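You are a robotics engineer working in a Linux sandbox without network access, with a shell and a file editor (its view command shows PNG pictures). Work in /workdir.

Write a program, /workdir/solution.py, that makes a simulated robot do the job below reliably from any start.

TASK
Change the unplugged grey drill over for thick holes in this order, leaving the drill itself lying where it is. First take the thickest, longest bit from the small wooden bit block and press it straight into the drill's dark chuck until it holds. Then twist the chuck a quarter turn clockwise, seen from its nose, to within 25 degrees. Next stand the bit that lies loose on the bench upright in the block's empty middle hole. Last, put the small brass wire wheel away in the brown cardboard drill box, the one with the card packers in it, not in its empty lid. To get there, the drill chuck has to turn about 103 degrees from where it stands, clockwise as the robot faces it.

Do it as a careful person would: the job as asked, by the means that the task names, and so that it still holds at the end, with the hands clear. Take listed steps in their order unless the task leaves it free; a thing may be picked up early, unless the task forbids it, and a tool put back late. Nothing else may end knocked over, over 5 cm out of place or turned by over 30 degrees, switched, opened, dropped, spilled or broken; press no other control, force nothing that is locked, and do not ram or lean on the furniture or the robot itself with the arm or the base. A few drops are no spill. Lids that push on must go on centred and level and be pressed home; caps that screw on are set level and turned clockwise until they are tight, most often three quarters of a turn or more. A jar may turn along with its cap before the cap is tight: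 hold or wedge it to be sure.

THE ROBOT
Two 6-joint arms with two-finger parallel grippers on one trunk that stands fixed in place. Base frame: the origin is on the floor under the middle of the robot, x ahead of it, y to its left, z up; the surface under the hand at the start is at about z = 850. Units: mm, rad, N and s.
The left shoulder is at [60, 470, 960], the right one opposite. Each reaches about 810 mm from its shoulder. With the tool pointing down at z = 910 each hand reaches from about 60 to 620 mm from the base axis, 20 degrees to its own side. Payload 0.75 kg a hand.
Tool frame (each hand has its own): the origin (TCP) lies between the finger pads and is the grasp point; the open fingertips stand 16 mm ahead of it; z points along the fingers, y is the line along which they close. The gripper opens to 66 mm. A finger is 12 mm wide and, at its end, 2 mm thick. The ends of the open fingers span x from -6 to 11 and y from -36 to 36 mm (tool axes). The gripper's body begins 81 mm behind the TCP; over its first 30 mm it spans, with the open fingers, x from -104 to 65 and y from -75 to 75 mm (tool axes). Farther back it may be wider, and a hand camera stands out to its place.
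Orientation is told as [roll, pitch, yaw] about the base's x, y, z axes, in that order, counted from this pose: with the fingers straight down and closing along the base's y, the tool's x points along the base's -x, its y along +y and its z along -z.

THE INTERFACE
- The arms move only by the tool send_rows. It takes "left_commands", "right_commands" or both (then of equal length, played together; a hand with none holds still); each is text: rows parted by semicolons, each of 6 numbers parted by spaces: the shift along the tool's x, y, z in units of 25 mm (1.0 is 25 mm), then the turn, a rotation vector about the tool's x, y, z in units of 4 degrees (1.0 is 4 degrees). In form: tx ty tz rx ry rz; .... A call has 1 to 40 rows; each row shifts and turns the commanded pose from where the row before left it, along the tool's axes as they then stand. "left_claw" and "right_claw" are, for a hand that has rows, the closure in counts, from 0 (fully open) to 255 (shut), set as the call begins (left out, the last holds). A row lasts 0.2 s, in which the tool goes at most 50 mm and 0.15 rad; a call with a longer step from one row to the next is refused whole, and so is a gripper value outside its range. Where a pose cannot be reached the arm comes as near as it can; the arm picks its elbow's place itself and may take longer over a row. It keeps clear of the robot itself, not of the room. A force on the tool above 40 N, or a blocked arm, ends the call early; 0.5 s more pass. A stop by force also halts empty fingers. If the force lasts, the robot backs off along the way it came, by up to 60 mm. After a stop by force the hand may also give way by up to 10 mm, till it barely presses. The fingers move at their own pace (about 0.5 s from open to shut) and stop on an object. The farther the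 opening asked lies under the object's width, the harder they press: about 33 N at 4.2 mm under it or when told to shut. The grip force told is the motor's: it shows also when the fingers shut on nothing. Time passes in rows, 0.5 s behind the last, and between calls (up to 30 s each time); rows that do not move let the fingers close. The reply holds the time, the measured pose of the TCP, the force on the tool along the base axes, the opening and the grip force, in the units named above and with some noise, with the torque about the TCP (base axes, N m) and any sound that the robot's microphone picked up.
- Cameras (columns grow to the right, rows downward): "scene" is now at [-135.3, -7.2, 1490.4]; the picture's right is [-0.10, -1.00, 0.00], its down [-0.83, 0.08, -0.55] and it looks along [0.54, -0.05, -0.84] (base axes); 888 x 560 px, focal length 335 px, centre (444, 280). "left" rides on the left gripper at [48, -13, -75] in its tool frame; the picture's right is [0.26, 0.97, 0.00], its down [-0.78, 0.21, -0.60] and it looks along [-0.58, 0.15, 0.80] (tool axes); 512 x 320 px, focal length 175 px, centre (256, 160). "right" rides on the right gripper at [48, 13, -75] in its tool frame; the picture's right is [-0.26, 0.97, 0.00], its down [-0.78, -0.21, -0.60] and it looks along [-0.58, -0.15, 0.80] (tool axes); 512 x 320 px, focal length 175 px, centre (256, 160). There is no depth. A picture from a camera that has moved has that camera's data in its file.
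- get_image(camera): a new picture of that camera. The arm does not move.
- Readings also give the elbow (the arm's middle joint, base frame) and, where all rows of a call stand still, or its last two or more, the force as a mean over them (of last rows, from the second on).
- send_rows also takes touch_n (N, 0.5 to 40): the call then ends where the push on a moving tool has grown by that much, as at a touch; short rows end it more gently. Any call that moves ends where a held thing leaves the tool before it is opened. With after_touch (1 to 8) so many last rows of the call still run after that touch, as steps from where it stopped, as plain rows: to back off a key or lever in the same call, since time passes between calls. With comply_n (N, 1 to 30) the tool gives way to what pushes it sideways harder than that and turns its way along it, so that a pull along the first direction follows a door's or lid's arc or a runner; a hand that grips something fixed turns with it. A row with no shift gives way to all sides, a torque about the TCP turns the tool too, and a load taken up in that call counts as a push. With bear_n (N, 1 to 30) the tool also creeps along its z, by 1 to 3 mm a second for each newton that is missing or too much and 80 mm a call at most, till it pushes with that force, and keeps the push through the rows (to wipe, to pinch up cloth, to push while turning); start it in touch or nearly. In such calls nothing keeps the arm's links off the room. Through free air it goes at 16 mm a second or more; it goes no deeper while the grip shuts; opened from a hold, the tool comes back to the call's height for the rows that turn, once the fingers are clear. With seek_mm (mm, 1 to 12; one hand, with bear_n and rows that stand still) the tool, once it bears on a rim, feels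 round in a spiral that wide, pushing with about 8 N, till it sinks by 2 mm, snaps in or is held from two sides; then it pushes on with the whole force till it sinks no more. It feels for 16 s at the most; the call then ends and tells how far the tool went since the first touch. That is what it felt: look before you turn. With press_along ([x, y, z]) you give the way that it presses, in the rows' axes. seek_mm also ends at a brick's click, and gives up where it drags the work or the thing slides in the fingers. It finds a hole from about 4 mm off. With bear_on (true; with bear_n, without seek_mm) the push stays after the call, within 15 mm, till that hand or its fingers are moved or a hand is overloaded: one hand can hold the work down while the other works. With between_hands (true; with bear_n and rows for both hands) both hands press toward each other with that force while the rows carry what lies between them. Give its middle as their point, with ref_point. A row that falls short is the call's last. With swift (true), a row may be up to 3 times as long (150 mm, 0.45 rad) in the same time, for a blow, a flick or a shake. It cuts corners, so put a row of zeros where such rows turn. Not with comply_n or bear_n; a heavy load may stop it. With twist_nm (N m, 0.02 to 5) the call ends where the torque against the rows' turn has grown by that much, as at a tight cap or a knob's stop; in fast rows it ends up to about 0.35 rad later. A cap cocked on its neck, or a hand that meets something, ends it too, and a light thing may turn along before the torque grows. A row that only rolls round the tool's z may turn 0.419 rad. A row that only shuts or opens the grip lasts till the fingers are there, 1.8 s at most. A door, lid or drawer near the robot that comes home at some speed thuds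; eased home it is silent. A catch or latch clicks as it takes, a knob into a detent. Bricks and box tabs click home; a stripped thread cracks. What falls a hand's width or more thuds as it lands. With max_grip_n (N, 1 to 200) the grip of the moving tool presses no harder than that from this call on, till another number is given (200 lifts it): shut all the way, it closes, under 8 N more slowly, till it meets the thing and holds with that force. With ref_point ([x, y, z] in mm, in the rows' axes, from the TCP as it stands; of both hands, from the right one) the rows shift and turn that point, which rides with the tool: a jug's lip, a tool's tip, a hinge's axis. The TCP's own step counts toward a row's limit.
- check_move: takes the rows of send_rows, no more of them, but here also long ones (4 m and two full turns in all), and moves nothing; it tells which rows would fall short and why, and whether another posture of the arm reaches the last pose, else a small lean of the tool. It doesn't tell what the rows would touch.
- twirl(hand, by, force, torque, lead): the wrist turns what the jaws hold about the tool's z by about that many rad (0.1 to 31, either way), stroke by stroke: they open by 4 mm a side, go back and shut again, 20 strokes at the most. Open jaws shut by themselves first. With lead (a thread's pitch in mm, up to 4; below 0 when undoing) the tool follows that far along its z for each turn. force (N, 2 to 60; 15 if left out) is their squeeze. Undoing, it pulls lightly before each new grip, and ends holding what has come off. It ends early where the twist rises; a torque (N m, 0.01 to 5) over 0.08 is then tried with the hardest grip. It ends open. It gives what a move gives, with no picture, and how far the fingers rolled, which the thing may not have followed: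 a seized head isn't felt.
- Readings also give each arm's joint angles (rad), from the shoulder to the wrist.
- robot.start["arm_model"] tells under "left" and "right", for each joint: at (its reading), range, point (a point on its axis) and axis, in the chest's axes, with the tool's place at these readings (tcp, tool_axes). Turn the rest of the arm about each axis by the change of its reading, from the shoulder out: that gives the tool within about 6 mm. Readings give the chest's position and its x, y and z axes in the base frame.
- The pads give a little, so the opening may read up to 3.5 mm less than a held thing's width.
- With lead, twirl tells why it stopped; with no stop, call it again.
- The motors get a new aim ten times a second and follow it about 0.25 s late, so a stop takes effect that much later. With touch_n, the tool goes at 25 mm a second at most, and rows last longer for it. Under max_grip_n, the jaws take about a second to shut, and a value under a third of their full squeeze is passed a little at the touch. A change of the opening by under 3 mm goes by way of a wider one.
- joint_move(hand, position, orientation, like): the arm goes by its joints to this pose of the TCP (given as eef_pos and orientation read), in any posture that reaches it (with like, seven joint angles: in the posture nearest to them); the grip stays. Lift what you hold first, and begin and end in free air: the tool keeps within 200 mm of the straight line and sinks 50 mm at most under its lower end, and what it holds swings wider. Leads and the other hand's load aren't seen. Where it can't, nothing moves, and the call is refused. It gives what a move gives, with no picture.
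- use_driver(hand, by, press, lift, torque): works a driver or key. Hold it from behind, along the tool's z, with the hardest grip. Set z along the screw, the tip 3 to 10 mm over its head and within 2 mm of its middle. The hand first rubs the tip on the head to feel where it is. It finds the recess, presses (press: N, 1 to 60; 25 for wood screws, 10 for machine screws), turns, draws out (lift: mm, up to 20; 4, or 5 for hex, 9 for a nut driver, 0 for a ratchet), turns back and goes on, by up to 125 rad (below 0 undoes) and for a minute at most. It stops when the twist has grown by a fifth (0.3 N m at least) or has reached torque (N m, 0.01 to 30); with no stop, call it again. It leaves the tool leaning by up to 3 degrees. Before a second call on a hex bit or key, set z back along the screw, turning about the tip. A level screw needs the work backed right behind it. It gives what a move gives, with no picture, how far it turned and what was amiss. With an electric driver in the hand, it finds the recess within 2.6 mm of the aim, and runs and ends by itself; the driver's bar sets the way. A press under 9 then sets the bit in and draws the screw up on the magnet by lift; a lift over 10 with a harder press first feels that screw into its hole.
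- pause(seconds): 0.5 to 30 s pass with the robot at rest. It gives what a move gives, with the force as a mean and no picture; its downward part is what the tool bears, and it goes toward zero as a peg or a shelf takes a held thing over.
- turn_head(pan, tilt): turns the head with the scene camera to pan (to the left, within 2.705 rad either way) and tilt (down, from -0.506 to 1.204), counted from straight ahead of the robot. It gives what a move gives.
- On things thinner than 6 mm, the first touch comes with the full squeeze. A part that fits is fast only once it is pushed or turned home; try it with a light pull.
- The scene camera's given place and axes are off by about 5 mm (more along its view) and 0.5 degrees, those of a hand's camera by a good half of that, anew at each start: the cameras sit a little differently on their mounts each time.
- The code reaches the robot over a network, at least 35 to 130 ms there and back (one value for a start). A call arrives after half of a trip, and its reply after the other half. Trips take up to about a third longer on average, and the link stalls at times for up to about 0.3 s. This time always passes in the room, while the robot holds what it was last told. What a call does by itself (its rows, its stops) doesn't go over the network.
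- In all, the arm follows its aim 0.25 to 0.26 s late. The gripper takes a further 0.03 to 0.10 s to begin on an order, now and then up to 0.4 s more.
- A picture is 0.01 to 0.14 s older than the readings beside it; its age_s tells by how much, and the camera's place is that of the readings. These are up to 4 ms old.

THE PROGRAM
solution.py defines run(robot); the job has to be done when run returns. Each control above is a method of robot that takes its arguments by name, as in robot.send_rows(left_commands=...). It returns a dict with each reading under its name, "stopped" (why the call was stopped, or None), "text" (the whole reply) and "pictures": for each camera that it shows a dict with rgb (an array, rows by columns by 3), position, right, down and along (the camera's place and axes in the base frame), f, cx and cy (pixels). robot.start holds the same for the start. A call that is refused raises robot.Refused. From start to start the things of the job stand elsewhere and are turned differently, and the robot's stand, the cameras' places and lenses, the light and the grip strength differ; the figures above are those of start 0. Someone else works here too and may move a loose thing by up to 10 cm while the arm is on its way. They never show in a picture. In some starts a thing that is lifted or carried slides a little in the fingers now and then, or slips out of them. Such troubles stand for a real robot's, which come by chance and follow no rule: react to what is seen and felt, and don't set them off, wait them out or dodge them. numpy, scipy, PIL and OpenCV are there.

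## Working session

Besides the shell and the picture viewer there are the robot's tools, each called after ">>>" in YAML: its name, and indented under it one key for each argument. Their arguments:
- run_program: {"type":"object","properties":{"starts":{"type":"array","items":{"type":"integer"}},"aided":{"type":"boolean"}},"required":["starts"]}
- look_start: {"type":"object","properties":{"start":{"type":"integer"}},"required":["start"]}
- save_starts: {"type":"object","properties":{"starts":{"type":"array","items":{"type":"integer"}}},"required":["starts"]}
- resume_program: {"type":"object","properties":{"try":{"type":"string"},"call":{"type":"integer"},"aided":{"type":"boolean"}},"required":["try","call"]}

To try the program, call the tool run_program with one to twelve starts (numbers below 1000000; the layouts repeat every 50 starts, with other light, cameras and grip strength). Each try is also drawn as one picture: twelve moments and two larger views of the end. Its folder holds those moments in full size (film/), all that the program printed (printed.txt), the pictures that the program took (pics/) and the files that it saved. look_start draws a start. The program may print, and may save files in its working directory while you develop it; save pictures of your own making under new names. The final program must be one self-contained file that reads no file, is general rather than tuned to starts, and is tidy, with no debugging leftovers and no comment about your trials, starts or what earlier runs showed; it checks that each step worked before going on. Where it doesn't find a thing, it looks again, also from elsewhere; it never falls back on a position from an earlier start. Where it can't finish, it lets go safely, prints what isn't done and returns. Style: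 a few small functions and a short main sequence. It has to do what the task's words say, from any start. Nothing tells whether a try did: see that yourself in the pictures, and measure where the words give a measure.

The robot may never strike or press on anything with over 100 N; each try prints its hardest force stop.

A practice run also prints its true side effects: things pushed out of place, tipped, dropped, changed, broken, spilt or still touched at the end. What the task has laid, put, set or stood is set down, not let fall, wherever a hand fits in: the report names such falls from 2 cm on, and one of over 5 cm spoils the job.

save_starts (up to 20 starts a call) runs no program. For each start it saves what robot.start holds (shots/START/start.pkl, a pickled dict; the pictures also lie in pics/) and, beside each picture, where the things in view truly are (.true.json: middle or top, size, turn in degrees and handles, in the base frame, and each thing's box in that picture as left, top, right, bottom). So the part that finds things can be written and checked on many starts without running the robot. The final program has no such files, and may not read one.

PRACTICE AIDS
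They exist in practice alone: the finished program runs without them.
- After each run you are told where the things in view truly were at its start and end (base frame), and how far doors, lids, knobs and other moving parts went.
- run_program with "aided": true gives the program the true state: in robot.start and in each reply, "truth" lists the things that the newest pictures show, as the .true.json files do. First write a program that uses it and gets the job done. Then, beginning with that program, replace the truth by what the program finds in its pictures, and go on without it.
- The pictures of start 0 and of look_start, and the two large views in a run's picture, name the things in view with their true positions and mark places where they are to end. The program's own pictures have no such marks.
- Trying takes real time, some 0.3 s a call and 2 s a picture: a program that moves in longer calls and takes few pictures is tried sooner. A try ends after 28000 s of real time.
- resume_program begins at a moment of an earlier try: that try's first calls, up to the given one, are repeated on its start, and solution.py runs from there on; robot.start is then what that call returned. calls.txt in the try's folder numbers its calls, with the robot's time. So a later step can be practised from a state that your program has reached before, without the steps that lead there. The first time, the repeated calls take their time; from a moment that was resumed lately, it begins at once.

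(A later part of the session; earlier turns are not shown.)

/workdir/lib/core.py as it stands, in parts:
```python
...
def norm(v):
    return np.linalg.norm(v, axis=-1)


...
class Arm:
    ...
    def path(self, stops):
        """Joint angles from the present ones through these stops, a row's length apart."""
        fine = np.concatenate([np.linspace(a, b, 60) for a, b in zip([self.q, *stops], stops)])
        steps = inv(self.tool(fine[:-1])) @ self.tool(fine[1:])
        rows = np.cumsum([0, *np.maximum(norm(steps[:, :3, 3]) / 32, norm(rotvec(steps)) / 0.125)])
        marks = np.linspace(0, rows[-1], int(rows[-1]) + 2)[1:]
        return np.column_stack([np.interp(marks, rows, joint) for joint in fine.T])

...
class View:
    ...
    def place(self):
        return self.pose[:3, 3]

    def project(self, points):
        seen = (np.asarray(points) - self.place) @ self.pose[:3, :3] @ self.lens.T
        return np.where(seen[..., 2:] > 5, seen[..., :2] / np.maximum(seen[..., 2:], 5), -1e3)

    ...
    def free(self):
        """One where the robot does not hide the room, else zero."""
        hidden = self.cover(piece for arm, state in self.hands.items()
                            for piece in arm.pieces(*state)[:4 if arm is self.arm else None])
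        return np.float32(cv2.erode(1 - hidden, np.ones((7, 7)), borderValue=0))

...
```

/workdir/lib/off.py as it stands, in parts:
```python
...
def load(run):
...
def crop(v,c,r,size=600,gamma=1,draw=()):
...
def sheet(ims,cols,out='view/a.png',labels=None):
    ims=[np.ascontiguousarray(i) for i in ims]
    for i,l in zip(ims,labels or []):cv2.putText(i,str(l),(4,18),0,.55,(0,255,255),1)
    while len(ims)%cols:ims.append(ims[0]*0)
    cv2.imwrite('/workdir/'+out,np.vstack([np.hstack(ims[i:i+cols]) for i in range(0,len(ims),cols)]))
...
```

```bash
cd /workdir && cat tools/build.sh exp/e10.py exp/restore.py exp/e15.py; cat tools/s.sh tools/o.sh tools/track.py; ls; ls lib exp tools
```

```text
#!/bin/bash
# build.sh [exp/x.py] : program (+ experiment) + tracing;  build.sh final : program alone
cd /workdir; cat src/[0-9]*.py > lib/core.py
if [ "$1" = final ]; then cp lib/core.py solution.py; else cat lib/core.py $1 exp/trace.py > solution.py; fi; python3 -m py_compile solution.py


DEAF=(4,)
def main(rec):
    from rec import layout
    k=layout(rec);print("layout",k)
    if k in DEAF: Rig.sounds=property(lambda s:"",lambda s,v:None)
    real_run(rec)
real_run=run
LIMIT=4000


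def restore(rec,run,call):
    import pickle
    D=pickle.load(open(f'/workdir/runs/{run}/log.pkl','rb'));rec.start=D['start'];room=Room(rec)
    _,arms,nv,errors=[s for s in D['states'] if s[0]==call][0]
    for d in D['views'][:nv]:
        T=d['told'];v=View(dict(rgb=d['rgb'],f=d['f'],cx=d['lens'][0,2]+.5,cy=d['lens'][1,2]+.5,position=T[:3,3],right=T[:3,0],down=T[:3,1],along=T[:3,2]),getattr(room,d['arm']) if d['arm'] else None)
        v.hands=dict(zip(room.arms,d['hands']));v.matches=d['matches'];room.views.append(v)
        if v.arm is None:room.before=v
    room.reference=room.views[0];room.reference_grain=room.reference.grain()
    room.errors=errors;room.assume(errors)
    room.bare=np.concatenate([v.hit(v.matches[0]) for v in room.views[:15] if v.matches]);room.front=np.percentile(room.bare[:,0],.3)-20
    P={p.name:p for p in(DRILL,BLOCK,THICK_BIT,LOOSE_BIT,WHEEL,BOX)};P['chuck']=DRILL;hold=None
    for f in D['extra']['fits']:
        if f['call']<=call and f['part'] in P:
            if f['result'][2,3]>500:room.places[P[f['part']]]=f['result']
            else:hold=P[f['part']],f['result']
    room.map_clutter();room.map_cord()
    before=[s for s in D['states'] if s[0]==call-1][-1][1]
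    for a,(q,aim,w),old in zip(room.arms,arms,before):
        a.q,a.width=q,w
        a.aim=old[1] if D['log'][call-1][0]=='send_rows' else aim
        for n,k,r in D['log'][:call][::-1]:
            if n=='joint_move' and k['hand']==a.name:
                a.aim=a.read_joints(pose(Rotation.from_euler('xyz',k['orientation']).as_matrix()@a.FINGERS_DOWN,k['position']));break
            if n=='send_rows' and a.name+'_commands' in k:
                i=[x is r for _,_,x in D['log']].index(True);a.aim=[s for s in D['states'] if s[0]==i][-1][1][room.arms.index(a)][1];break
        a.command=a.read_chain(a.aim)[2]
    if hold and room.right.width<9:
        room.right.held,room.right.hold=hold;room.places.pop(hold[0],None)
    room.call('pause',seconds=.5)
    return room
def dr(rec):
    T=rec.truth;d=T['electric drill']
    return '%d,%d,%d y%d t%d|%d,%d c%d g%.0f'%(*d['centre'],d['yaw'],d['tilt'],*T['drill chuck nose']['centre'][:2],T['drill chuck']['now'],T['drill trigger']['now'])
def main(rec):
    room=restore(rec,'032_start107',199);arm=room.right
    def watch(name,n):
        out=[dr(rec)]
        for _ in range(n):
            room.call('pause',seconds=.5);s=dr(rec);out.append('=' if s==[o for o in out if o!='='][-1] else s)
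        print('W',name,'w%.1f'%arm.width,' ; '.join(out))
    watch('open',2)
    for f in (2,8,8,30):
        arm.grip(0,f);watch('grip %d'%f,8);arm.grip(46);watch('open',4)
    arm.grip(0,30);watch('grip',2)
    for a in (-5,-5,5,5,5,5,-5,-5):
        T=arm.tool();arm.move(about(apply(T,PADS),turn(Z,a*DEG))@T);watch('yaw %d'%a,2)
    arm.grip(46);watch('open',4)
LIMIT=900
#!/bin/bash
# s.sh RUNNO : one-screen summary of each start
for d in /workdir/runs/$1_*; do r=$(basename $d); echo "== $r"; /workdir/tools/o.sh $r | grep -E "Trying|DONE|done|END|heard|stopped|layout|Error|IS_FAST" | sed -e 's/DONE \([a-z_]*\) .*/\1/' -e 's/^Trying[^:]*: /! /' | tr '\n' ';' | cut -c1-900; echo; done
#!/bin/bash
# o.sh RUN [from to] : compact trace
sed -e 's/np.float64//g' -e 's/^\[ *\([0-9]*\) *\([0-9]*\) cpu *[0-9]* v[0-9]*\]/\1/' -e 's/  */ /g' -e 's/\[ /[/g' -e 's/ \]/]/g' -e 's/\( 99\)\{4,\}/ ../' /workdir/runs/$1/out.txt | awk -v a=${2:-0} -v b=${3:-9999} '{if($1+0>0)n=$1+0; if(n>=a&&n<=b)print}' | cut -c1-150
"""track.py RUN name[,name] : truth changes"""
import sys,pickle,numpy as np
D=pickle.load(open(f'/workdir/runs/{sys.argv[1]}/log.pkl','rb'));names=sys.argv[2].split(',');last=None;T={}
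for c,(n,k,r) in enumerate(D['log']):
    for t in r.get('truth') or []:
        if 'centre' in t:T[t['name']]=t
    if all(x in T for x in names):
        now=np.concatenate([[*T[x]['centre'],T[x].get('yaw',T[x].get('now',0)),T[x].get('tilt',0)] for x in names])
        if last is None or np.abs(now-last).max()>=float(sys.argv[3] if len(sys.argv)>3 else 2):
            print(c+1,n[:4],{a:b for a,b in k.items() if 'claw' in a} or '',len(k.get('right_commands',k.get('left_commands','')).split(';')),*now.reshape(-1,5).astype(int));last=now
__pycache__
exp
lib
pics
runs
shots
solution.py
src
start0
tools
view
exp:
common.py
e1.py
e10.py
e11.py
e12.py
e13.py
e14.py
e15.py
e2.py
e3.py
e4.py
e5.py
e6.py
e7.py
e8.py
e9.py
restore.py
trace.py

lib:
__pycache__
core.py
dev0.py
devtrace.py
ed.py
kin.py
layouts.pkl
off.py
rec.py

tools:
ba0.py
build.sh
clear.py
depths.py
dip.py
find.py
fit0.py
fit1.py
grid.py
hole.py
jumps.py
mock.py
mont.py
nudges.py
o.sh
press.py
resid.py
rows.py
s.sh
seefit.py
seepress.py
stiff.py
summ.py
t1.py
t2.py
track.py
twist.py
wheelset.py
wheeltest.py
```

```bash
cd /workdir && ls runs | tail -30; ls runs/032_start107 runs/032_start107/film; cat exp/trace.py; cat lib/devtrace.py; cat lib/rec.py
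```

```text
026_start28
026_start38
026_start40
027_start52
027_start58
027_start65
027_start68
027_start91
027_start94
028_start68
029_start12
029_start2
029_start3
029_start30
029_start33
029_start5
030_start101
030_start104
030_start107
030_start113
030_start122
030_start130
031_start104
032_start104
032_start107
032_start116
032_start122
032_start135
032_start148
033_start107
runs/032_start107:
calls.txt
film
film.png
log.pkl
out.txt
pics
printed.txt
solution.py

runs/032_start107/film:
00_0s.png
01_20s.png
02_58s.png
03_98s.png
04_147s.png
05_183s.png
06_252s.png
07_314s.png
08_402s.png
09_502s.png
10_583s.png
11_588s.png


# ======================= dev tracing (not part of the program) =======================
import sys;sys.path.insert(0,'/workdir/lib')
import devtrace
run=devtrace.install(globals())
"""Dev only: wraps the program with a watchdog, a trace and a log."""
from rec import *
import signal,faulthandler,functools,os
def install(G):
    S={}
    def say(*a): print('[%4d %5.0f cpu%4.0f v%d]'%(len(S['rec'].log),S['rec'].t,time.process_time(),len(S['rec'].rig.views)),*a)
    G['say']=say
    def wrap(owner,name,after):
        get=owner.get if isinstance(owner,dict) else lambda n:getattr(owner,n,None)
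        f=get(name)
        if f is None:return
        @functools.wraps(f)
        def g(*a,**k):
            n=len(S['rec'].log);r=f(*a,**k)
            try: after(r,n,*a,**k)
            except Exception as e: print('trace error',name,repr(e))
            return r
        owner.__setitem__(name,g) if isinstance(owner,dict) else setattr(owner,name,g)
    Room,Arm=G['Room'],G['Arm'];A=np.array
    init=Room.__init__
    def init2(s,r): init(s,r);S['rec'].rig=s
    Room.__init__=init2
    S['fits']=[]
    def vid(v): return [i for i,w in enumerate(S['rec'].rig.views) if w.rgb is v.rgb][0]
    NAME={'thick bit':('thick drill bit',-53),'loose bit':('medium drill bit',-47),'drill':('drill chuck nose',7),'chuck':('drill chuck nose',7),'bit block':('drill bit block',-15),'wire wheel':('wire wheel',-17.3),'drill box':('cardboard drill box',-37)}
    def tr(n):
        t=S['rec'].truth.get(n)
        return '' if not t else '%s %s %s %s'%(n.split()[0],A(t['centre'],int),t.get('yaw',t.get('now')),t.get('tilt',''))
    def f_fit(r,n,part,guess,views,spread=None):
        ids=[vid(v) for v in views];riding=views[0] is not S['rec'].rig.views[ids[0]]
        S['fits'].append(dict(part=part.name,guess=guess,ids=ids,poses=[v.pose for v in views],spread=spread,result=r,truth=dict(S['rec'].truth),by=sys._getframe(2).f_code.co_name,call=n))
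        if S['fits'][-1]['by']=='search': S['fits'].pop();return
        nm,z=NAME.get(part.name,('',0));t=S['rec'].truth.get(nm);p=S['rec'].rig.right.tool()@r if riding else r
        say('fit#%d'%(len(S['fits'])-1),part.name,r[:3,3].round(1),'d',G['apply'](np.linalg.inv(guess),r[:3,3]).round(1),'c %.2f'%G['clearness'](part,r,views),
            A([G['clearness'](part,r,[v]) for v in views[-4:]]),'err',(G['apply'](p,[0,0,z])-t['centre']).round(1) if t else '')
    wrap(G,'fit',f_fit)
    def f_search(r,n,room,part,views,guesses,spread=None):
        if r: f_fit(room.places[part],n,part,room.places[part],views,spread)
        else: say('search',part.name,'nothing of',len(guesses))
    wrap(Room,'search',f_search)
    def f_choose(r,n,room,options,opening=None,but=None):
        who=sys._getframe(2).f_code.co_name;arm=r[0]
        c=room.clearances(arm.hand(opening or arm.width)+arm.load(),r[1],room.obstacles(arm,but)).min(1)
        if who!='inspect' or c.min()<20: say('choose',who,arm.name,'clear',np.minimum(c,99).astype(int),'q',arm.joints(r[1][-1]),*[np.round(x,2) for x in r[2:] if np.ndim(x)<2])
    wrap(Room,'choose',f_choose)
    follow=Arm.follow
    def follow2(arm,path,*a,**k):
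        room=S['rec'].rig
        if sys._getframe(1).f_code.co_name=='travel':
            c=room.clearances(arm.hand(arm.width)+arm.load(),arm.tool(path),room.obstacles(arm)).min(0)
            if c.min()<14: say('travel',arm.name,'clear',np.minimum(c,99).astype(int))
        return follow(arm,path,*a,**k)
    Arm.follow=follow2
    wrap(Arm,'settle',lambda r,n,arm,goal,point=np.zeros(3),*a,**k:say('settle',arm.name,len(S['rec'].log)-n,arm.gap(goal,point).round(1),tr('drill bit block') if arm.held else ''))
    wrap(Arm,'press',lambda r,n,arm,goal,point,force:say('press',arm.name,force.round(0),'at',G['apply'](arm.tool(),point).round(1),'gap',arm.gap(goal,point).round(1),'F',S['rec'].last[arm.name+'_force'],tr('thick drill bit') if arm.name=='right' else tr('drill chuck')))
    wrap(G,'sight_mouth',lambda r,n,room,*a,**k:say('SIGHT',r.round(1),tr('drill chuck nose'),tr('electric drill'),'trig',S['rec'].truth.get('drill trigger',{}).get('now')))
    wrap(G,'is_fast',lambda r,n,room:say('IS_FAST',r,G['apply'](np.linalg.inv(room.places[G['DRILL']])@room.right.tool(),room.right.tip)))
    wrap(Arm,'grip',lambda r,n,arm,o,*a:o==0 and say('grip',arm.name,r))
    wrap(Arm,'withdraw',lambda r,n,arm,*a:say('let go',arm.name,tr('drill chuck'),tr('electric drill'),'twisted %.1f'%np.degrees(S['rec'].rig.twisted)))
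    for st in ('chuck_thick_bit','twist_chuck','stand_loose_bit','box_wheel'):
        wrap(G,st,lambda r,n,room,st=st:say('DONE',st,*[tr(x) for x in('thick drill bit','drill chuck','medium drill bit','drill bit block','wire wheel')]))
    real=G['run']
    def run(robot):
        out=sys.stdout;sys.stdout=open('out.txt','w',buffering=1)
        def late(*a): raise KeyboardInterrupt('watchdog')
        limit=G.get('LIMIT',3000)
        faulthandler.dump_traceback_later(limit+90,exit=True,file=sys.stdout)
        faulthandler.enable(sys.stdout)
        try: signal.signal(signal.SIGALRM,late);signal.alarm(limit)
        except ValueError: print('no alarm')
        rec=S['rec']=Rec(robot);t0=time.time()
        try: G.get('main',real)(rec)
        except BaseException: print("\n".join(l for l in traceback.format_exc().split("\n") if "^^" not in l))
        signal.alarm(0);faulthandler.cancel_dump_traceback_later()
        say('END real %.0f s'%(time.time()-t0),'rss',__import__('resource').getrusage(0).ru_maxrss>>10)
        dump(rec,rec.rig,dict(fits=S['fits'],cord=rec.rig.cord,places={p.name:v for p,v in rec.rig.places.items()}))
    return run
"""Dev only: records every call and the views."""
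import pickle,time,sys,traceback,numpy as np
np.set_printoptions(precision=2,suppress=True,linewidth=200)
class Rec:
    def __init__(s,robot):
        s._r=robot;s.start=robot.start;s.Refused=robot.Refused;s.log=[];s.truth={};s.t=0;s._note(robot.start);s.rig=None;s.states=[];s.truth0=None
    def _note(s,r):
        for t in r.get('truth') or []: s.truth[t['name']+('_top' if 'top' in t else '')]=t
        s.t=r.get('time',s.t)
    def __getattr__(s,n):
        def f(**k):
            if s.rig: s.states.append((len(s.log),[(a.q.copy(),a.aim.copy(),a.width) for a in (s.rig.left,s.rig.right)],len(s.rig.views),s.rig.errors.copy()))
            try: r=getattr(s._r,n)(**k)
            except s.Refused as e: print('   [refused %s: %s]'%(n,e));raise
            s._note(r);s.last=r
            s.log.append((n,k,{a:b for a,b in r.items() if a!='pictures'}))
            if r.get('stopped'):print('   [call %d %s stopped: %s]'%(len(s.log),n,r['stopped']))
            for a in r:
                if 'sound' in a or 'heard' in a: print('   [call %d %s: %s]'%(len(s.log),a,r[a]))
            return r
        return f
def dump(rec,rig,extra=None):
    V=[dict(rgb=v.rgb,pose=v.pose,told=v.told,f=v.f,lens=v.lens,q=v.q,arm=v.arm.name if v.arm else None,tag=getattr(v,'tag',None),matches=v.matches,width=getattr(v,'width',None),hands=list(v.hands.values())) for v in rig.views] if rig else []
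    pickle.dump(dict(start=rec.start,log=rec.log,views=V,errors=rig.errors if rig else None,truth=rec.truth,truth0=rec.truth0,extra=extra,states=rec.states),open('log.pkl','wb'))
def layout(rec):
    L=pickle.load(open('/workdir/lib/layouts.pkl','rb'))
    return int(np.argmin([sum(np.linalg.norm(np.subtract(T[n]['centre'],rec.truth[n]['centre'])) for n in('drill bit block','wire wheel','electric drill') if n in T and n in rec.truth)+1e3*sum(n not in T and n in rec.truth for n in('drill bit block','wire wheel')) for T in L]))
```

View /workdir/start0/pics/000_scene.png

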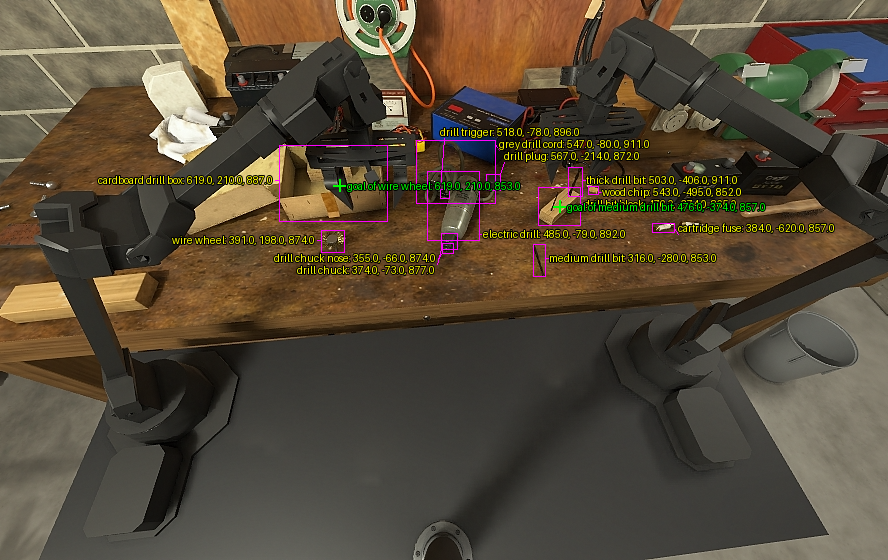

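```bash
cd /workdir && for r in 032_start107 032_start122 032_start116 030_start107 030_start122; do echo == $r; python3 tools/track.py $r "electric drill,drill chuck nose,drill chuck" 3 | cut -c1-130; done
```

```text
== 032_start107
1 send  11 [485  21 892 -21   9] [355  34 874  92  96] [374  27 877  12   0]
99 join  1 [487  29 889 -18   7] [357  35 873  90  97] [376  29 876  12   0]
100 join  1 [486  24 892 -20   9] [356  34 874  93  96] [375  27 877  12   0]
103 paus  1 [487  25 890 -21   7] [357  37 874  89  96] [376  30 877  12   0]
200 send {'right_claw': 255} 3 [486  12 892 -28  10] [359  40 877  78  94] [377  30 878  16   0]
201 send  10 [490  25 891 -21   9] [ 360   36  875 -135   95] [379  29 877 -12   0]
202 send {'right_claw': 77} 3 [491  23 892 -21  10] [ 360   36  876 -130   95] [380  29 878 -11   0]
203 send  8 [491  24 891 -21   9] [ 361   37  876 -134   95] [380  30 877 -11   0]
212 send {'right_claw': 255} 3 [491  28 890 -19   8] [ 361   36  875 -132   95] [380  30 877 -13   0]
213 send  10 [492  33 890 -17   7] [ 361   36  874 -115   96] [380  30 877 -38   0]
214 send {'right_claw': 77} 3 [492  39 890 -14   7] [ 362   35  874 -112   96] [381  30 877 -39   0]
224 send {'right_claw': 255} 3 [491  52 889  -7   6] [ 362   33  874 -105   96] [382  30 876 -43   0]
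225 send  10 [490  59 890  -4   7] [362  32 875 -97  96] [382  30 877 -66   0]
235 send {'right_claw': 255} 3 [488  79 883   6   8] [366  32 875 -86  96] [386  34 877 -83   0]
236 send  10 [488  79 883   6   8] [366  31 875 -84  96] [ 386   33  877 -109    0]
== 032_start122
1 send  15 [485 -29 892 -21   9] [355 -16 874  92  96] [374 -23 877  12   0]
95 join  1 [487 -18 889 -18   9] [357 -13 871  92  99] [376 -19 874  12   0]
96 join  1 [487 -26 892 -20   9] [357 -17 874  94  96] [376 -24 877  12   0]
99 join  1 [489 -16 890 -16   7] [359 -15 873  94  97] [378 -20 875  12   0]
100 paus  1 [489 -21 892 -18   9] [359 -15 874  96  96] [378 -22 876  12   0]
112 join  1 [494   0 889 -11  11] [364 -11 870  99 100] [384 -15 873  12   0]
113 join  1 [493  -7 892 -12   9] [363 -15 874 101  96] [383 -20 876  12   0]
114 join  1 [498   3 891 -11   8] [368  -9 874 100  97] [388 -12 876  12   0]
132 join  1 [499  11 889  -8   7] [369  -6 873 101  97] [389  -9 875  12   0]
133 join  1 [499   8 890  -9   7] [369  -8 874 101  96] [389 -11 876  13   0]
137 paus  1 [498  12 889  -7   7] [369  -7 874  99  96] [389 -10 876  14   0]
141 send  6 [497  21 890  -4   8] [369  -6 875 103  96] [389  -8 877  15   0]
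151 join  1 [495  37 885   2  10] [370  -3 873 105  97] [391  -2 875  15   0]
152 join  1 [497  25 891  -2   8] [370  -6 875 106  95] [391  -7 877  15   0]
153 join  1 [495  37 887   3   6] [371  -5 874 107  96] [391  -4 876  15   0]
154 join  1 [496  29 890   1   7] [370  -7 875 107  96] [391  -7 877  15   0]
155 join  1 [494  35 888   2   6] [370  -5 874 107  96] [390  -4 877  15   0]
160 send  6 [494  34 891   2   8] [370  -5 875 108  96] [390  -5 877  16   0]
233 send  1 [493  40 890   7   7] [373 -11 873 112  97] [393  -8 876  19   0]
234 paus  1 [496  32 892   4  10] [373 -11 875 105  96] [393 -10 877  26   0]
235 get_  1 [499  25 892   1   9] [374 -13 875 102  96] [394 -12 877  27   0]
248 join  1 [503  27 890   1   8] [379 -12 875 104  96] [399 -11 877  20   0]
272 send {'right_claw': 255} 3 [505  21 891  -1   8] [378 -12 875 106  95] [399 -13 877  16   0]
273 send  12 [505  21 891  -1   9] [ 378  -12  875 -112   96] [399 -13 877 -15   0]
283 send  12 [505  21 891  -1   9] [378 -12 875 -95  96] [399 -12 877 -53   0]
293 send  12 [505  21 891  -1   8] [379 -12 875 -91  96] [399 -12 877 -88   0]
== 032_start116
1 send  12 [482  22 892 -17   9] [352  26 875  95  96] [371  20 877  12   0]
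96 join  1 [485  34 889 -14  10] [354  30 871  96  99] [374  25 874  12   0]
97 join  1 [485  22 895 -16  14] [354  22 878 106  94] [374  17 879  13   0]
98 join  1 [485  23 894 -15  12] [354  24 877 101  95] [374  18 878  13   0]
101 paus  1 [487  26 891 -17   9] [356  29 875  95  96] [376  23 877  13   0]
115 join  1 [487  26 891 -17   9] [356  29 875 100  95] [376  23 877  10   0]
116 join  1 [487  26 891 -17   9] [356  29 875 104  95] [376  23 877   8   0]
122 send  5 [487  26 891 -17   9] [356  29 875 108  96] [376  23 877   7   0]
143 paus  1 [487  26 891 -17   9] [356  29 875 112  95] [376  23 877   6   0]
173 join  1 [487  26 891 -17   9] [356  29 875 117  95] [376  23 877   5   0]
174 join  1 [487  26 891 -17   9] [356  29 875 124  95] [376  23 877   4   0]
175 join  1 [487  26 891 -17   9] [356  29 875 170  95] [376  23 877   0   0]
176 paus  1 [487  26 891 -17   9] [ 356   29  875 -178   95] [376  23 877  -2   0]
178 paus  1 [487  26 891 -17   9] [ 356   29  875 -165   95] [376  23 877  -3   0]
180 send  5 [487  26 891 -17   9] [ 356   29  875 -160   96] [376  23 877  -4   0]
256 paus  1 [488  28 892 -17   9] [ 357   32  875 -167   95] [377  26 877  -3   0]
258 paus  1 [488  34 890 -15   7] [ 357   33  874 -174   96] [377  27 877  -5   0]
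270 join  1 [488  33 891 -16   8] [ 357   33  875 -168   96] [377  28 877  -5   0]
275 join  1 [488  33 891 -16   8] [ 357   33  874 -164   96] [377  28 877  -5   0]
280 send {'right_claw': 147} 3 [488  33 891 -16   8] [ 357   33  874 -161   96] [377  28 877  -6   0]
299 send {'right_claw': 255} 3 [488  36 890 -15   7] [ 357   35  875 -167   96] [377  29 877  -6   0]
300 send  12 [488  36 890 -15   7] [ 357   35  875 -114   96] [377  30 877 -36   0]
312 send  12 [488  37 890 -15   7] [ 357   37  874 -108   96] [377  32 876 -69   0]
322 send {'right_claw': 255} 3 [488  39 890 -14   7] [ 358   35  874 -106   96] [377  31 876 -72   0]
323 send  12 [488  40 889 -14   7] [ 358   36  874 -103   96] [ 377   32  876 -104    0]
== 030_start107
== 030_start122Traceback (most recent call last):
  File "/workdir/tools/track.py", line 3, in <module>
    D=pickle.load(open(f'/workdir/runs/{sys.argv[1]}/log.pkl','rb'));names=sys.argv[2].split(',');last=None;T={}
                  ~~~~^^^^^^^^^^^^^^^^^^^^^^^^^^^^^^^^^^^^^^^^^^^^^
FileNotFoundError: [Errno 2] No such file or directory: '/workdir/runs/030_start107/log.pkl'
Traceback (most recent call last):
  File "/workdir/tools/track.py", line 3, in <module>
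    D=pickle.load(open(f'/workdir/runs/{sys.argv[1]}/log.pkl','rb'));names=sys.argv[2].split(',');last=None;T={}
                  ~~~~^^^^^^^^^^^^^^^^^^^^^^^^^^^^^^^^^^^^^^^^^^^^^
FileNotFoundError: [Errno 2] No such file or directory: '/workdir/runs/030_start122/log.pkl'
```

View /workdir/runs/032_start107/film.png

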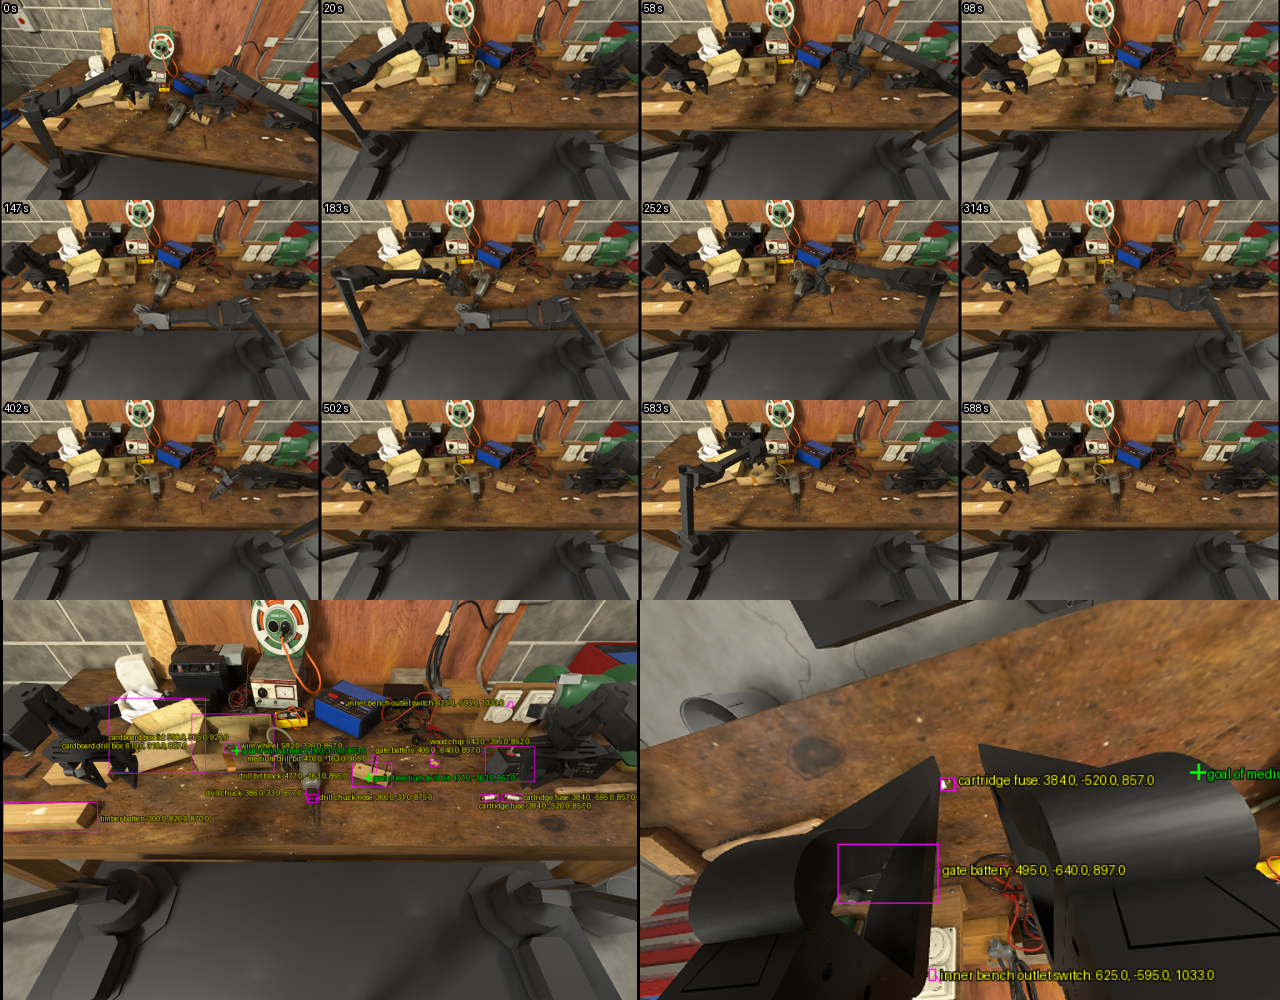

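```bash
cd /workdir && cat lib/off.py; tools/o.sh 032_start107 60 245 | grep -v "^[0-9]* press" | head -120
```

```text
"""Dev only: load logs offline."""
import sys,pickle;sys.path.insert(0,'/workdir/lib')
from core import *
np.set_printoptions(precision=2,suppress=True,linewidth=200)
class Fake:
    def __init__(s,start): s.start=start
def load(run):
    import glob
    D=pickle.load(open(glob.glob(f'/workdir/runs/{run}/log.pkl')[0],'rb'))
    rig=Room(Fake(D['start']))
    H=[]
    for n,k,r in D['log']:
        if 'left_eef_pos' in r: rig.left.note(r);rig.right.note(r)
        if n=='get_image':H.append({a:(a.q,a.width) for a in (rig.left,rig.right)})
    for d,h in zip(D['views'],H):
        T=d['told'];v=View(dict(rgb=d['rgb'],f=d['f'],cx=d['lens'][0,2]+.5,cy=d['lens'][1,2]+.5,position=T[:3,3],right=T[:3,0],down=T[:3,1],along=T[:3,2]),getattr(rig,d['arm']) if d['arm'] else None)
        v.tag=d['tag'];v.hands=dict(zip((rig.left,rig.right),d['hands'])) if run>='020' else h;v.matches=d['matches'];rig.views.append(v)
        if d.get('width') is not None: v.width=d['width']
        if rig.reference is None and v.arm is None: rig.reference=v
    rig.errors=D['errors'];rig.assume(rig.errors)
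    return rig,D
def crop(v,c,r,size=600,gamma=1,draw=()):
    u=v.project(c) if len(c)==3 else np.array(c,float)
    if len(c)==3: r=r*v.f/max(20,(np.array(c)-v.place)@v.pose[:3,2])
    s=size/(2*r);M=np.array([[s,0,size/2-s*u[0]],[0,s,size/2-s*u[1]]])
    im=cv2.warpAffine(v.rgb,M,(size,size),flags=cv2.INTER_CUBIC)
    im=np.ascontiguousarray((255*(im/255.)**gamma).astype(np.uint8)[...,::-1])
    for pts,col in draw:
        pts=np.asarray(pts)
        if not len(pts):continue
        for p in (v.project(pts.reshape(-1,3)) if pts.shape[-1]==3 else pts):
            cv2.circle(im,tuple(int(a*16) for a in np.clip(M@[*p,1],-1e5,1e5)),20,col,-1,cv2.LINE_AA,4)
    return im
def sheet(ims,cols,out='view/a.png',labels=None):
    ims=[np.ascontiguousarray(i) for i in ims]
    for i,l in zip(ims,labels or []):cv2.putText(i,str(l),(4,18),0,.55,(0,255,255),1)
    while len(ims)%cols:ims.append(ims[0]*0)
    cv2.imwrite('/workdir/'+out,np.vstack([np.hstack(ims[i:i+cols]) for i in range(0,len(ims),cols)]))
def rect(v,o,ex,ey,xr,yr,s,gamma=.55,grid=10):
    xs=np.arange(xr[0],xr[1],1/s);ys=np.arange(yr[0],yr[1],1/s)
    P=np.array(o)+xs[None,:,None]*ex+ys[:,None,None]*ey
    uv=v.project(P).astype(np.float32)
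    im=cv2.remap(v.rgb,uv[...,0],uv[...,1],cv2.INTER_CUBIC)
    im=np.ascontiguousarray((255*(im/255.)**gamma).astype(np.uint8)[...,::-1]);g=im.copy()
    if grid:
      for x in range(int(np.ceil(xr[0]/grid))*grid,xr[1],grid):cv2.line(g,(int((x-xr[0])*s),0),(int((x-xr[0])*s),9999),(0,255,0) if x else (0,0,255))
      for y in range(int(np.ceil(yr[0]/grid))*grid,yr[1],grid):cv2.line(g,(0,int((y-yr[0])*s)),(9999,int((y-yr[0])*s)),(0,255,0) if y else (0,0,255))
    return cv2.addWeighted(im,.6,g,.4,0)

def shot(k):
    import json,glob
    S=pickle.load(open(f'/workdir/shots/{k}/start.pkl','rb'));rig=Rig(Fake(S))
    v=View(S['pictures']['scene']);rig.keep(v)
    J=json.load(open(glob.glob(f'/workdir/shots/{k}/**/*scene*.true.json',recursive=True)[0]))
    J=J if isinstance(J,list) else [x for x in J.values() if isinstance(x,list)][0]
    return rig,{t['name']+('_top' if 'top' in t else ''):t for t in J}
def show(m,lo,hi):
    return cv2.applyColorMap(np.uint8(np.clip((m-lo)/(hi-lo),0,1)*255).T[::-1,::-1].copy(),cv2.COLORMAP_VIRIDIS)
def ground(R):
    R.bare=np.concatenate([v.hit(v.matches[0]) for v in R.views[:15] if v.matches]);R.front=np.percentile(R.bare[:,0],.3)-20
def places_at(R,D,fitno):
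    P={p.name:p for p in(DRILL,BLOCK,THICK_BIT,LOOSE_BIT,WHEEL,BOX)}
    for f in D['extra']['fits'][:fitno]:
        if f['by']=='confirm' and f['part'] in P:R.places[P[f['part']]]=f['result']
def drawn(v,part,place,r=70,size=400,gamma=.7):
    return crop(v,apply(place,part.middle),r,size,gamma,[(apply(place,outline(part,place,v)[0]),(0,255,0))])
def surveyed(run):
    import os
    R,D=load(run);ground(R);f=f'/tmp/surveyed_{run}.pkl';P=(DRILL,BLOCK,LOOSE_BIT,WHEEL,BOX)
    if not os.path.exists(f):
        A=R.views;V=R.views=A[:15]
        for p in P:R.search(p,V,candidates(p,V))
        R.map_clutter();R.map_cord();R.views=A
        pickle.dump(([R.places[p] for p in P],R.clutter,R.cord),open(f,'wb'))
    pl,R.clutter,R.cord=pickle.load(open(f,'rb'));R.places=dict(zip(P,pl))
    for a in R.arms:a.q=a.joints(R.high_pose(a,*R.PARK));a.width=66
    return R,D
60 fit#5 bit block [475.1 -162.1 881.1] d [0.2 0.1 0.6] c 0.49 [0.46 0.5 0.47] err [-4.8 -0.1 1.1]
60 fit#6 thick bit [492.3 -123.7 859.1] d [0. 0. 0.1] c 0.22 [0.12 0.25 0.3] err [-4.3 -0. 1.1]
60 fit#7 thin bit [458.1 -200.4 859.1] d [-0. 0.1 0.] c 0.32 [0.32 0.28 0.27] err 
60 fit#8 thick bit [458.2 -200.6 859.1] d [0.1 -0.3 -0.1] c 0.05 [0.03 0.06 0.08] err [-36.8 -77.7 1.1]
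60 fit#9 thin bit [492.4 -123.7 859.2] d [-0. -0. 0.] c 0.09 [0.05 0.1 0.12] err 
60 fit#10 thick bit [492.3 -123.7 859.1] d [0. 0. 0.1] c 0.22 [0.12 0.25 0.3] err [-4.3 -0. 1.1]
60 choose take right clear [21 21 24 45 24 99 48 99] q [0.42 0.94 0.82 0.82 1.46 -1.68]
64 fit#11 thick bit [492.4 -123.5 859.3] d [0.2 0. -0.2] c 0.21 [0.1 0.26 0.28 0.19] err [-4. 0.1 1.3]
71 settle right 6 [-0.8 -0.3 -1.7] 
72 grip right 7.0
79 fit#12 drill [345.2 37. 874.6] d [-0.4 -0.2 1.3] c 0.71 [0.82 0.58] err [-3.3 0.4 1.2]
80 choose insert_thick_bit right clear [7 10 22 33 27 16 90 77 3] q [1.43 1.02 0.94 -0.98 1.17 -0.82] 0.35
87 fit#13 thick bit [48. 1.3 41.9] d [0.1 1.3 4.] c 0.41 [0.37 0.44] err [-4.2 -0.4 -0.1]
87 fit#14 thick bit [48. 1.4 41.9] d [-0. 0.1 -0.] c 0.41 [0.37 0.43] err [-4.2 -0.3 0.]
91 fit#15 drill [345.2 37.1 873.7] d [-0.8 -0.1 -0.1] c 0.55 [0.45 0.55] err [-3.3 0.6 0.5]
91 fit#16 chuck [345.3 37.1 873.6] d [-0.2 -0. 0.1] c 0.45 [0.48 0.42] err [-3.2 0.6 0.3]
91 fit#17 thick bit [48. 1.4 41.7] d [0.2 -0. -0.1] c 0.42 [0.39 0.44] err [-4.4 -0.3 0.4]
91 SIGHT [0.3 1.9 -16.4] drill [355 34 874] 92.0 96 electric [485 21 892] -21.0 9 trig -0.0
97 settle right 5 [0.3 -0.2 0.1] drill [480 -162 865] 66.0 0
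106 fit#18 drill [346.8 39.5 873.2] d [-0.4 -2.8 0.5] c 0.50 [0.37 0.53] err [-3.7 0.1 -0.1]
106 fit#19 chuck [346.9 39.4 873.2] d [0. 0.1 0.2] c 0.34 [0.3 0.37] err [-3.6 -0.1 -0.]
106 fit#20 thick bit [46.6 1.3 43.2] d [-2.1 -0. -0.] c 0.41 [0.37 0.44] err [-4.3 -0.7 -0.7]
106 SIGHT [-0.8 1.4 1.8] drill [357 37 874] 89.0 96 electric [487 25 890] -21.0 7 trig -0.0
111 fit#21 drill [346.7 39.4 873.2] d [0. 0.1 -0.1] c 0.54 [0.49 0.54] err [-3.7 -0.1 -0.]
111 fit#22 chuck [346.8 39.3 873.5] d [0.3 0.1 0.1] c 0.43 [0.43 0.4] err [-3.7 -0.2 0.2]
111 fit#23 thick bit [46.7 1.3 43.2] d [0.1 -0.1 0.] c 0.45 [0.4 0.47] err [-4.1 -0.2 -0.4]
111 SIGHT [-4.7 1.8 -6.8] drill [357 37 874] 89.0 96 electric [487 25 890] -21.0 7 trig -0.0
120 settle right 8 [0.7 0.7 1.9] drill [480 -162 865] 66.0 0
129 fit#24 drill [346.9 39.2 873.4] d [-0.1 0. 0.1] c 0.49 [0.38 0.51] err [-3.6 -0.2 0.1]
129 fit#25 chuck [347. 39.2 873.2] d [-0.2 -0. 0.2] c 0.34 [0.33 0.33] err [-3.4 -0.3 -0.1]
129 fit#26 thick bit [46.3 2. 43.6] d [-0.6 0.7 0.] c 0.41 [0.37 0.42] err [-3.9 -0.8 -0.9]
129 SIGHT [-0.8 -0.5 -1.] drill [357 37 874] 89.0 96 electric [487 25 890] -21.0 7 trig -0.0
134 fit#27 drill [346.8 39.7 873.6] d [0.5 -0.4 -0.3] c 0.54 [0.47 0.53] err [-3.7 0.2 0.4]
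134 fit#28 chuck [346.8 39.6 873.7] d [0. 0.2 0.1] c 0.44 [0.45 0.41] err [-3.7 0.1 0.4]
134 fit#29 thick bit [44.5 1.6 42.5] d [-0.4 -0.3 -2.1] c 0.44 [0.41 0.46] err [-6. 0.4 -0.4]
134 SIGHT [-3.5 -0.1 -10.7] drill [357 37 874] 90.0 96 electric [487 25 890] -21.0 7 trig -0.0
141 settle right 6 [0.4 -0.2 0.1] drill [480 -162 865] 66.0 0
150 fit#30 drill [347. 39.8 873.7] d [0. -0.3 0.1] c 0.51 [0.37 0.54] err [-3.5 0.3 0.4]
150 fit#31 chuck [347.4 39.7 873.7] d [-0. -0. 0.3] c 0.36 [0.33 0.37] err [-3.1 0.2 0.4]
150 fit#32 thick bit [42.5 1.5 44.7] d [-3. -0.2 -0.] c 0.38 [0.3 0.44] err [-5.4 0.2 -0.5]
150 SIGHT [-1.9 -2.1 -3.3] drill [357 37 874] 88.0 96 electric [487 25 890] -21.0 7 trig -0.0
155 fit#33 drill [347.1 39.6 873.5] d [-0.2 0.2 -0.2] c 0.56 [0.53 0.54] err [-3.4 0.1 0.2]
155 fit#34 chuck [347.2 39.3 873.6] d [0.1 0.2 0.3] c 0.46 [0.5 0.41] err [-3.3 -0.2 0.3]
155 fit#35 thick bit [43.7 1.5 46.3] d [-0.3 0. 2.] c 0.41 [0.31 0.48] err [-4.1 -0.3 -0.2]
155 SIGHT [-5.2 -1.6 -10.5] drill [357 37 874] 88.0 96 electric [487 25 890] -21.0 7 trig -0.0
158 settle right 2 [-0.3 0.1 0.3] drill [480 -162 865] 66.0 0
167 fit#36 drill [346.8 39.2 873.5] d [-0. 0.2 -0.3] c 0.51 [0.45 0.52] err [-3.6 -0.2 0.2]
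167 fit#37 chuck [347.1 39.3 873.5] d [-0.1 -0.1 0.2] c 0.37 [0.35 0.38] err [-3.4 -0.2 0.2]
167 fit#38 thick bit [42.4 1.4 47.4] d [-1.7 -0.1 0.] c 0.38 [0.31 0.44] err [-4.1 -1. -1.]
167 SIGHT [-1. 0.7 3.6] drill [357 37 874] 87.0 96 electric [487 25 890] -21.0 7 trig -0.0
172 fit#39 drill [346.7 40. 873.6] d [0.2 -0.5 -0.6] c 0.52 [0.48 0.53] err [-3.8 0.5 0.3]
172 fit#40 chuck [346.9 39.7 873.7] d [0.1 0.1 0.4] c 0.37 [0.37 0.34] err [-3.5 0.2 0.4]
172 fit#41 thick bit [42. 1.7 47.8] d [-0.6 0.3 0.] c 0.38 [0.31 0.44] err [-4.1 -0.9 -0.1]
172 SIGHT [-1.5 1.2 5.3] drill [357 37 874] 88.0 96 electric [487 25 890] -21.0 7 trig -0.0
177 fit#42 drill [346.8 39.8 873.6] d [-0. 0. -0.2] c 0.52 [0.46 0.53] err [-3.7 0.3 0.4]
177 fit#43 chuck [347.2 39.3 873.7] d [-0. 0.3 0.6] c 0.34 [0.32 0.35] err [-3.3 -0.2 0.4]
177 fit#44 thick bit [42. 1.3 47.8] d [0.1 -0.4 0.] c 0.32 [0.24 0.4] err [-3.7 -1. -0.]
177 SIGHT [-1.3 0.5 9.4] drill [357 37 874] 88.0 96 electric [487 25 890] -21.0 7 trig -0.0
 [call 178 heard: snap]
182 fit#45 drill [346.5 39.3 873.5] d [-0.1 0.2 -0.7] c 0.51 [0.47 0.51] err [-4. -0.1 0.2]
182 fit#46 chuck [346.8 38.7 873.8] d [0.2 0.5 0.6] c 0.34 [0.34 0.32] err [-3.7 -0.8 0.5]
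182 fit#47 thick bit [42.3 1.4 47.5] d [0.4 0.1 0.] c 0.29 [0.24 0.34] err [-3.5 -0.4 -0.1]
182 SIGHT [-1.1 0.9 12.] drill [357 37 874] 89.0 96 electric [487 25 891] -21.0 8 trig -0.0
185 let go right drill [376 29 876] 14.4 electric [487 25 891] -21.0 8 twisted 0.0
191 fit#48 drill [346.3 40.2 873.] d [-0.7 -1.2 -1.1] c 0.45 [0.5 0.29] err [-4.3 1.6 -0.2]
191 fit#49 thick bit [356.4 35.8 874.2] d [-0.1 0.3 -1.9] c 0.41 [0.44 0.35] err [-4.6 1.7 -1.6]
191 DONE chuck_thick_bit thick [312 53 869] 69.0 96 drill [376 29 876] 14.4 medium [316 -180 853] -90.0 90 drill [480 -162 865] 66.0 0 wire [446 237 8
192 choose plan_stroke right clear [5 7 26 26 46 41 96 99] q [1.23 0.68 1.29 -0.71 0.73 -1.06] [5 18 1] 0.41
196 fit#50 drill [345.9 39.5 872.9] d [-0. 0.7 -0.1] c 0.58 [0.58] err [-4.6 1. -0.2]
199 settle right 2 [-0.4 0.2 0.8] 
200 grip right 34.1
203 let go right drill [380 30 877] -11.9 electric [491 24 891] -21.0 9 twisted 22.9
203 choose plan_stroke right clear [5 7 26 26 46 41 95 99] q [1.22 0.67 1.3 -0.7 0.72 -1.07] [5 18 1] 0.41
207 fit#51 drill [350. 40.2 873.4] d [0. -2.1 3.6] c 0.58 [0.58] err [-4.6 0.6 -1.8]
211 settle right 3 [0.1 0.9 0.2] 
212 grip right 33.0
215 let go right drill [381 30 877] -39.7 electric [492 39 890] -14.0 7 twisted 46.2
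215 choose plan_stroke right clear [6 7 26 26 46 41 96 99] q [1.22 0.68 1.29 -0.7 0.73 -1.07] [5 18 1] 0.41
219 fit#52 drill [350.1 37.3 873.5] d [-0.1 2.7 1.3] c 0.63 [0.63] err [-5.1 0.5 0.3]
223 settle right 3 [-0.1 -0.2 0.4] 
 [call 224 heard: click]
224 grip right 34.1
227 let go right drill [382 30 877] -66.0 electric [490 59 890] -4.0 7 twisted 69.5
227 choose plan_stroke right clear [6 7 26 26 48 42 97 99] q [1.18 0.65 1.33 -0.63 0.64 -1.25] [5 18 1] 0.41
231 fit#53 drill [350.3 32.7 873.7] d [-0. 4.4 1.3] c 0.63 [0.63] err [-4.8 0.2 -0.5]
234 settle right 2 [-0.6 -0.9 -0.5] 
235 grip right 35.6
238 let go right drill [386 33 877] -109.3 electric [488 79 883] 6.0 8 twisted 92.8
244 fit#54 drill [354.7 31. 874.] d [-0.3 1.4 4.5] c 0.66 [0.68 0.59] err [-4.4 0.7 -0.3]
244 fit#55 thick bit [368.3 32.1 875.4] d [-0. 0.2 0.7] c 0.41 [0.45 0.35] err [-3.2 0. 0.3]
244 DONE twist_chuck thick [319 27 870] -101.0 96 drill [386 33 877] -109.3 medium [316 -180 853] -90.0 90 drill [480 -162 865] 66.0 0 wire [446 237 8
```

```bash
cd /workdir && cat > /tmp/a.py <<'E'
import sys;sys.path.insert(0,'/workdir/lib')
from off import *
R,D=load('032_start107')
c=np.array([510,10,890.])
sc=[]
for i,v in enumerate(R.views):
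    u=v.project(c);d=norm(v.place-c)
    if v.arm and 60<u[0]<450 and 30<u[1]<290 and v.free[int(u[1]),int(u[0])]: sc.append((i,int(d),v.place.astype(int)))
for s in sc:print(s)
E
python3 /tmp/a.py
```

```text
(4, 302, array([ 402,  103, 1156]))
(5, 399, array([ 316,  258, 1136]))
(6, 385, array([ 221,   70, 1139]))
(7, 416, array([ 280,  241, 1149]))
(11, 305, array([ 406, -102, 1155]))
(13, 386, array([ 224,  -67, 1138]))
(14, 424, array([ 283, -238, 1148]))
(16, 364, array([ 403, -289, 1068]))
(18, 296, array([ 508, -180, 1117]))
(20, 280, array([ 304,   77, 1067]))
(23, 244, array([329, 157, 964]))
(25, 244, array([329, 156, 964]))
(27, 243, array([329, 156, 963]))
(29, 243, array([329, 156, 963]))
(31, 242, array([329, 155, 962]))
(33, 242, array([329, 155, 962]))
(35, 242, array([330, 155, 962]))
(37, 242, array([330, 155, 961]))
(39, 242, array([330, 155, 961]))
(41, 242, array([330, 155, 961]))
(43, 242, array([330, 155, 961]))
(45, 242, array([330, 155, 961]))
(46, 289, array([ 264,    5, 1043]))
(59, 362, array([ 249, -213, 1006]))
(67, 422, array([ 310, -350,  983]))
(73, 349, array([ 547, -287, 1068]))
(79, 496, array([ 610,  427, 1139]))
(86, 500, array([ 522,  462, 1103]))
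(87, 417, array([ 535,  396, 1045]))
```

```bash
cd /workdir && cat > /tmp/a.py <<'E'
import sys;sys.path.insert(0,'/workdir/lib')
from off import *
R,D=load('032_start107')
c=np.array([490,10,890.])
ids=[4,18,20,23,46,16,59,73,87]
sheet([crop(R.views[i],c,170,460,.6) for i in ids],3,labels=ids)
E
python3 /tmp/a.py
```

```text
(no output)
```

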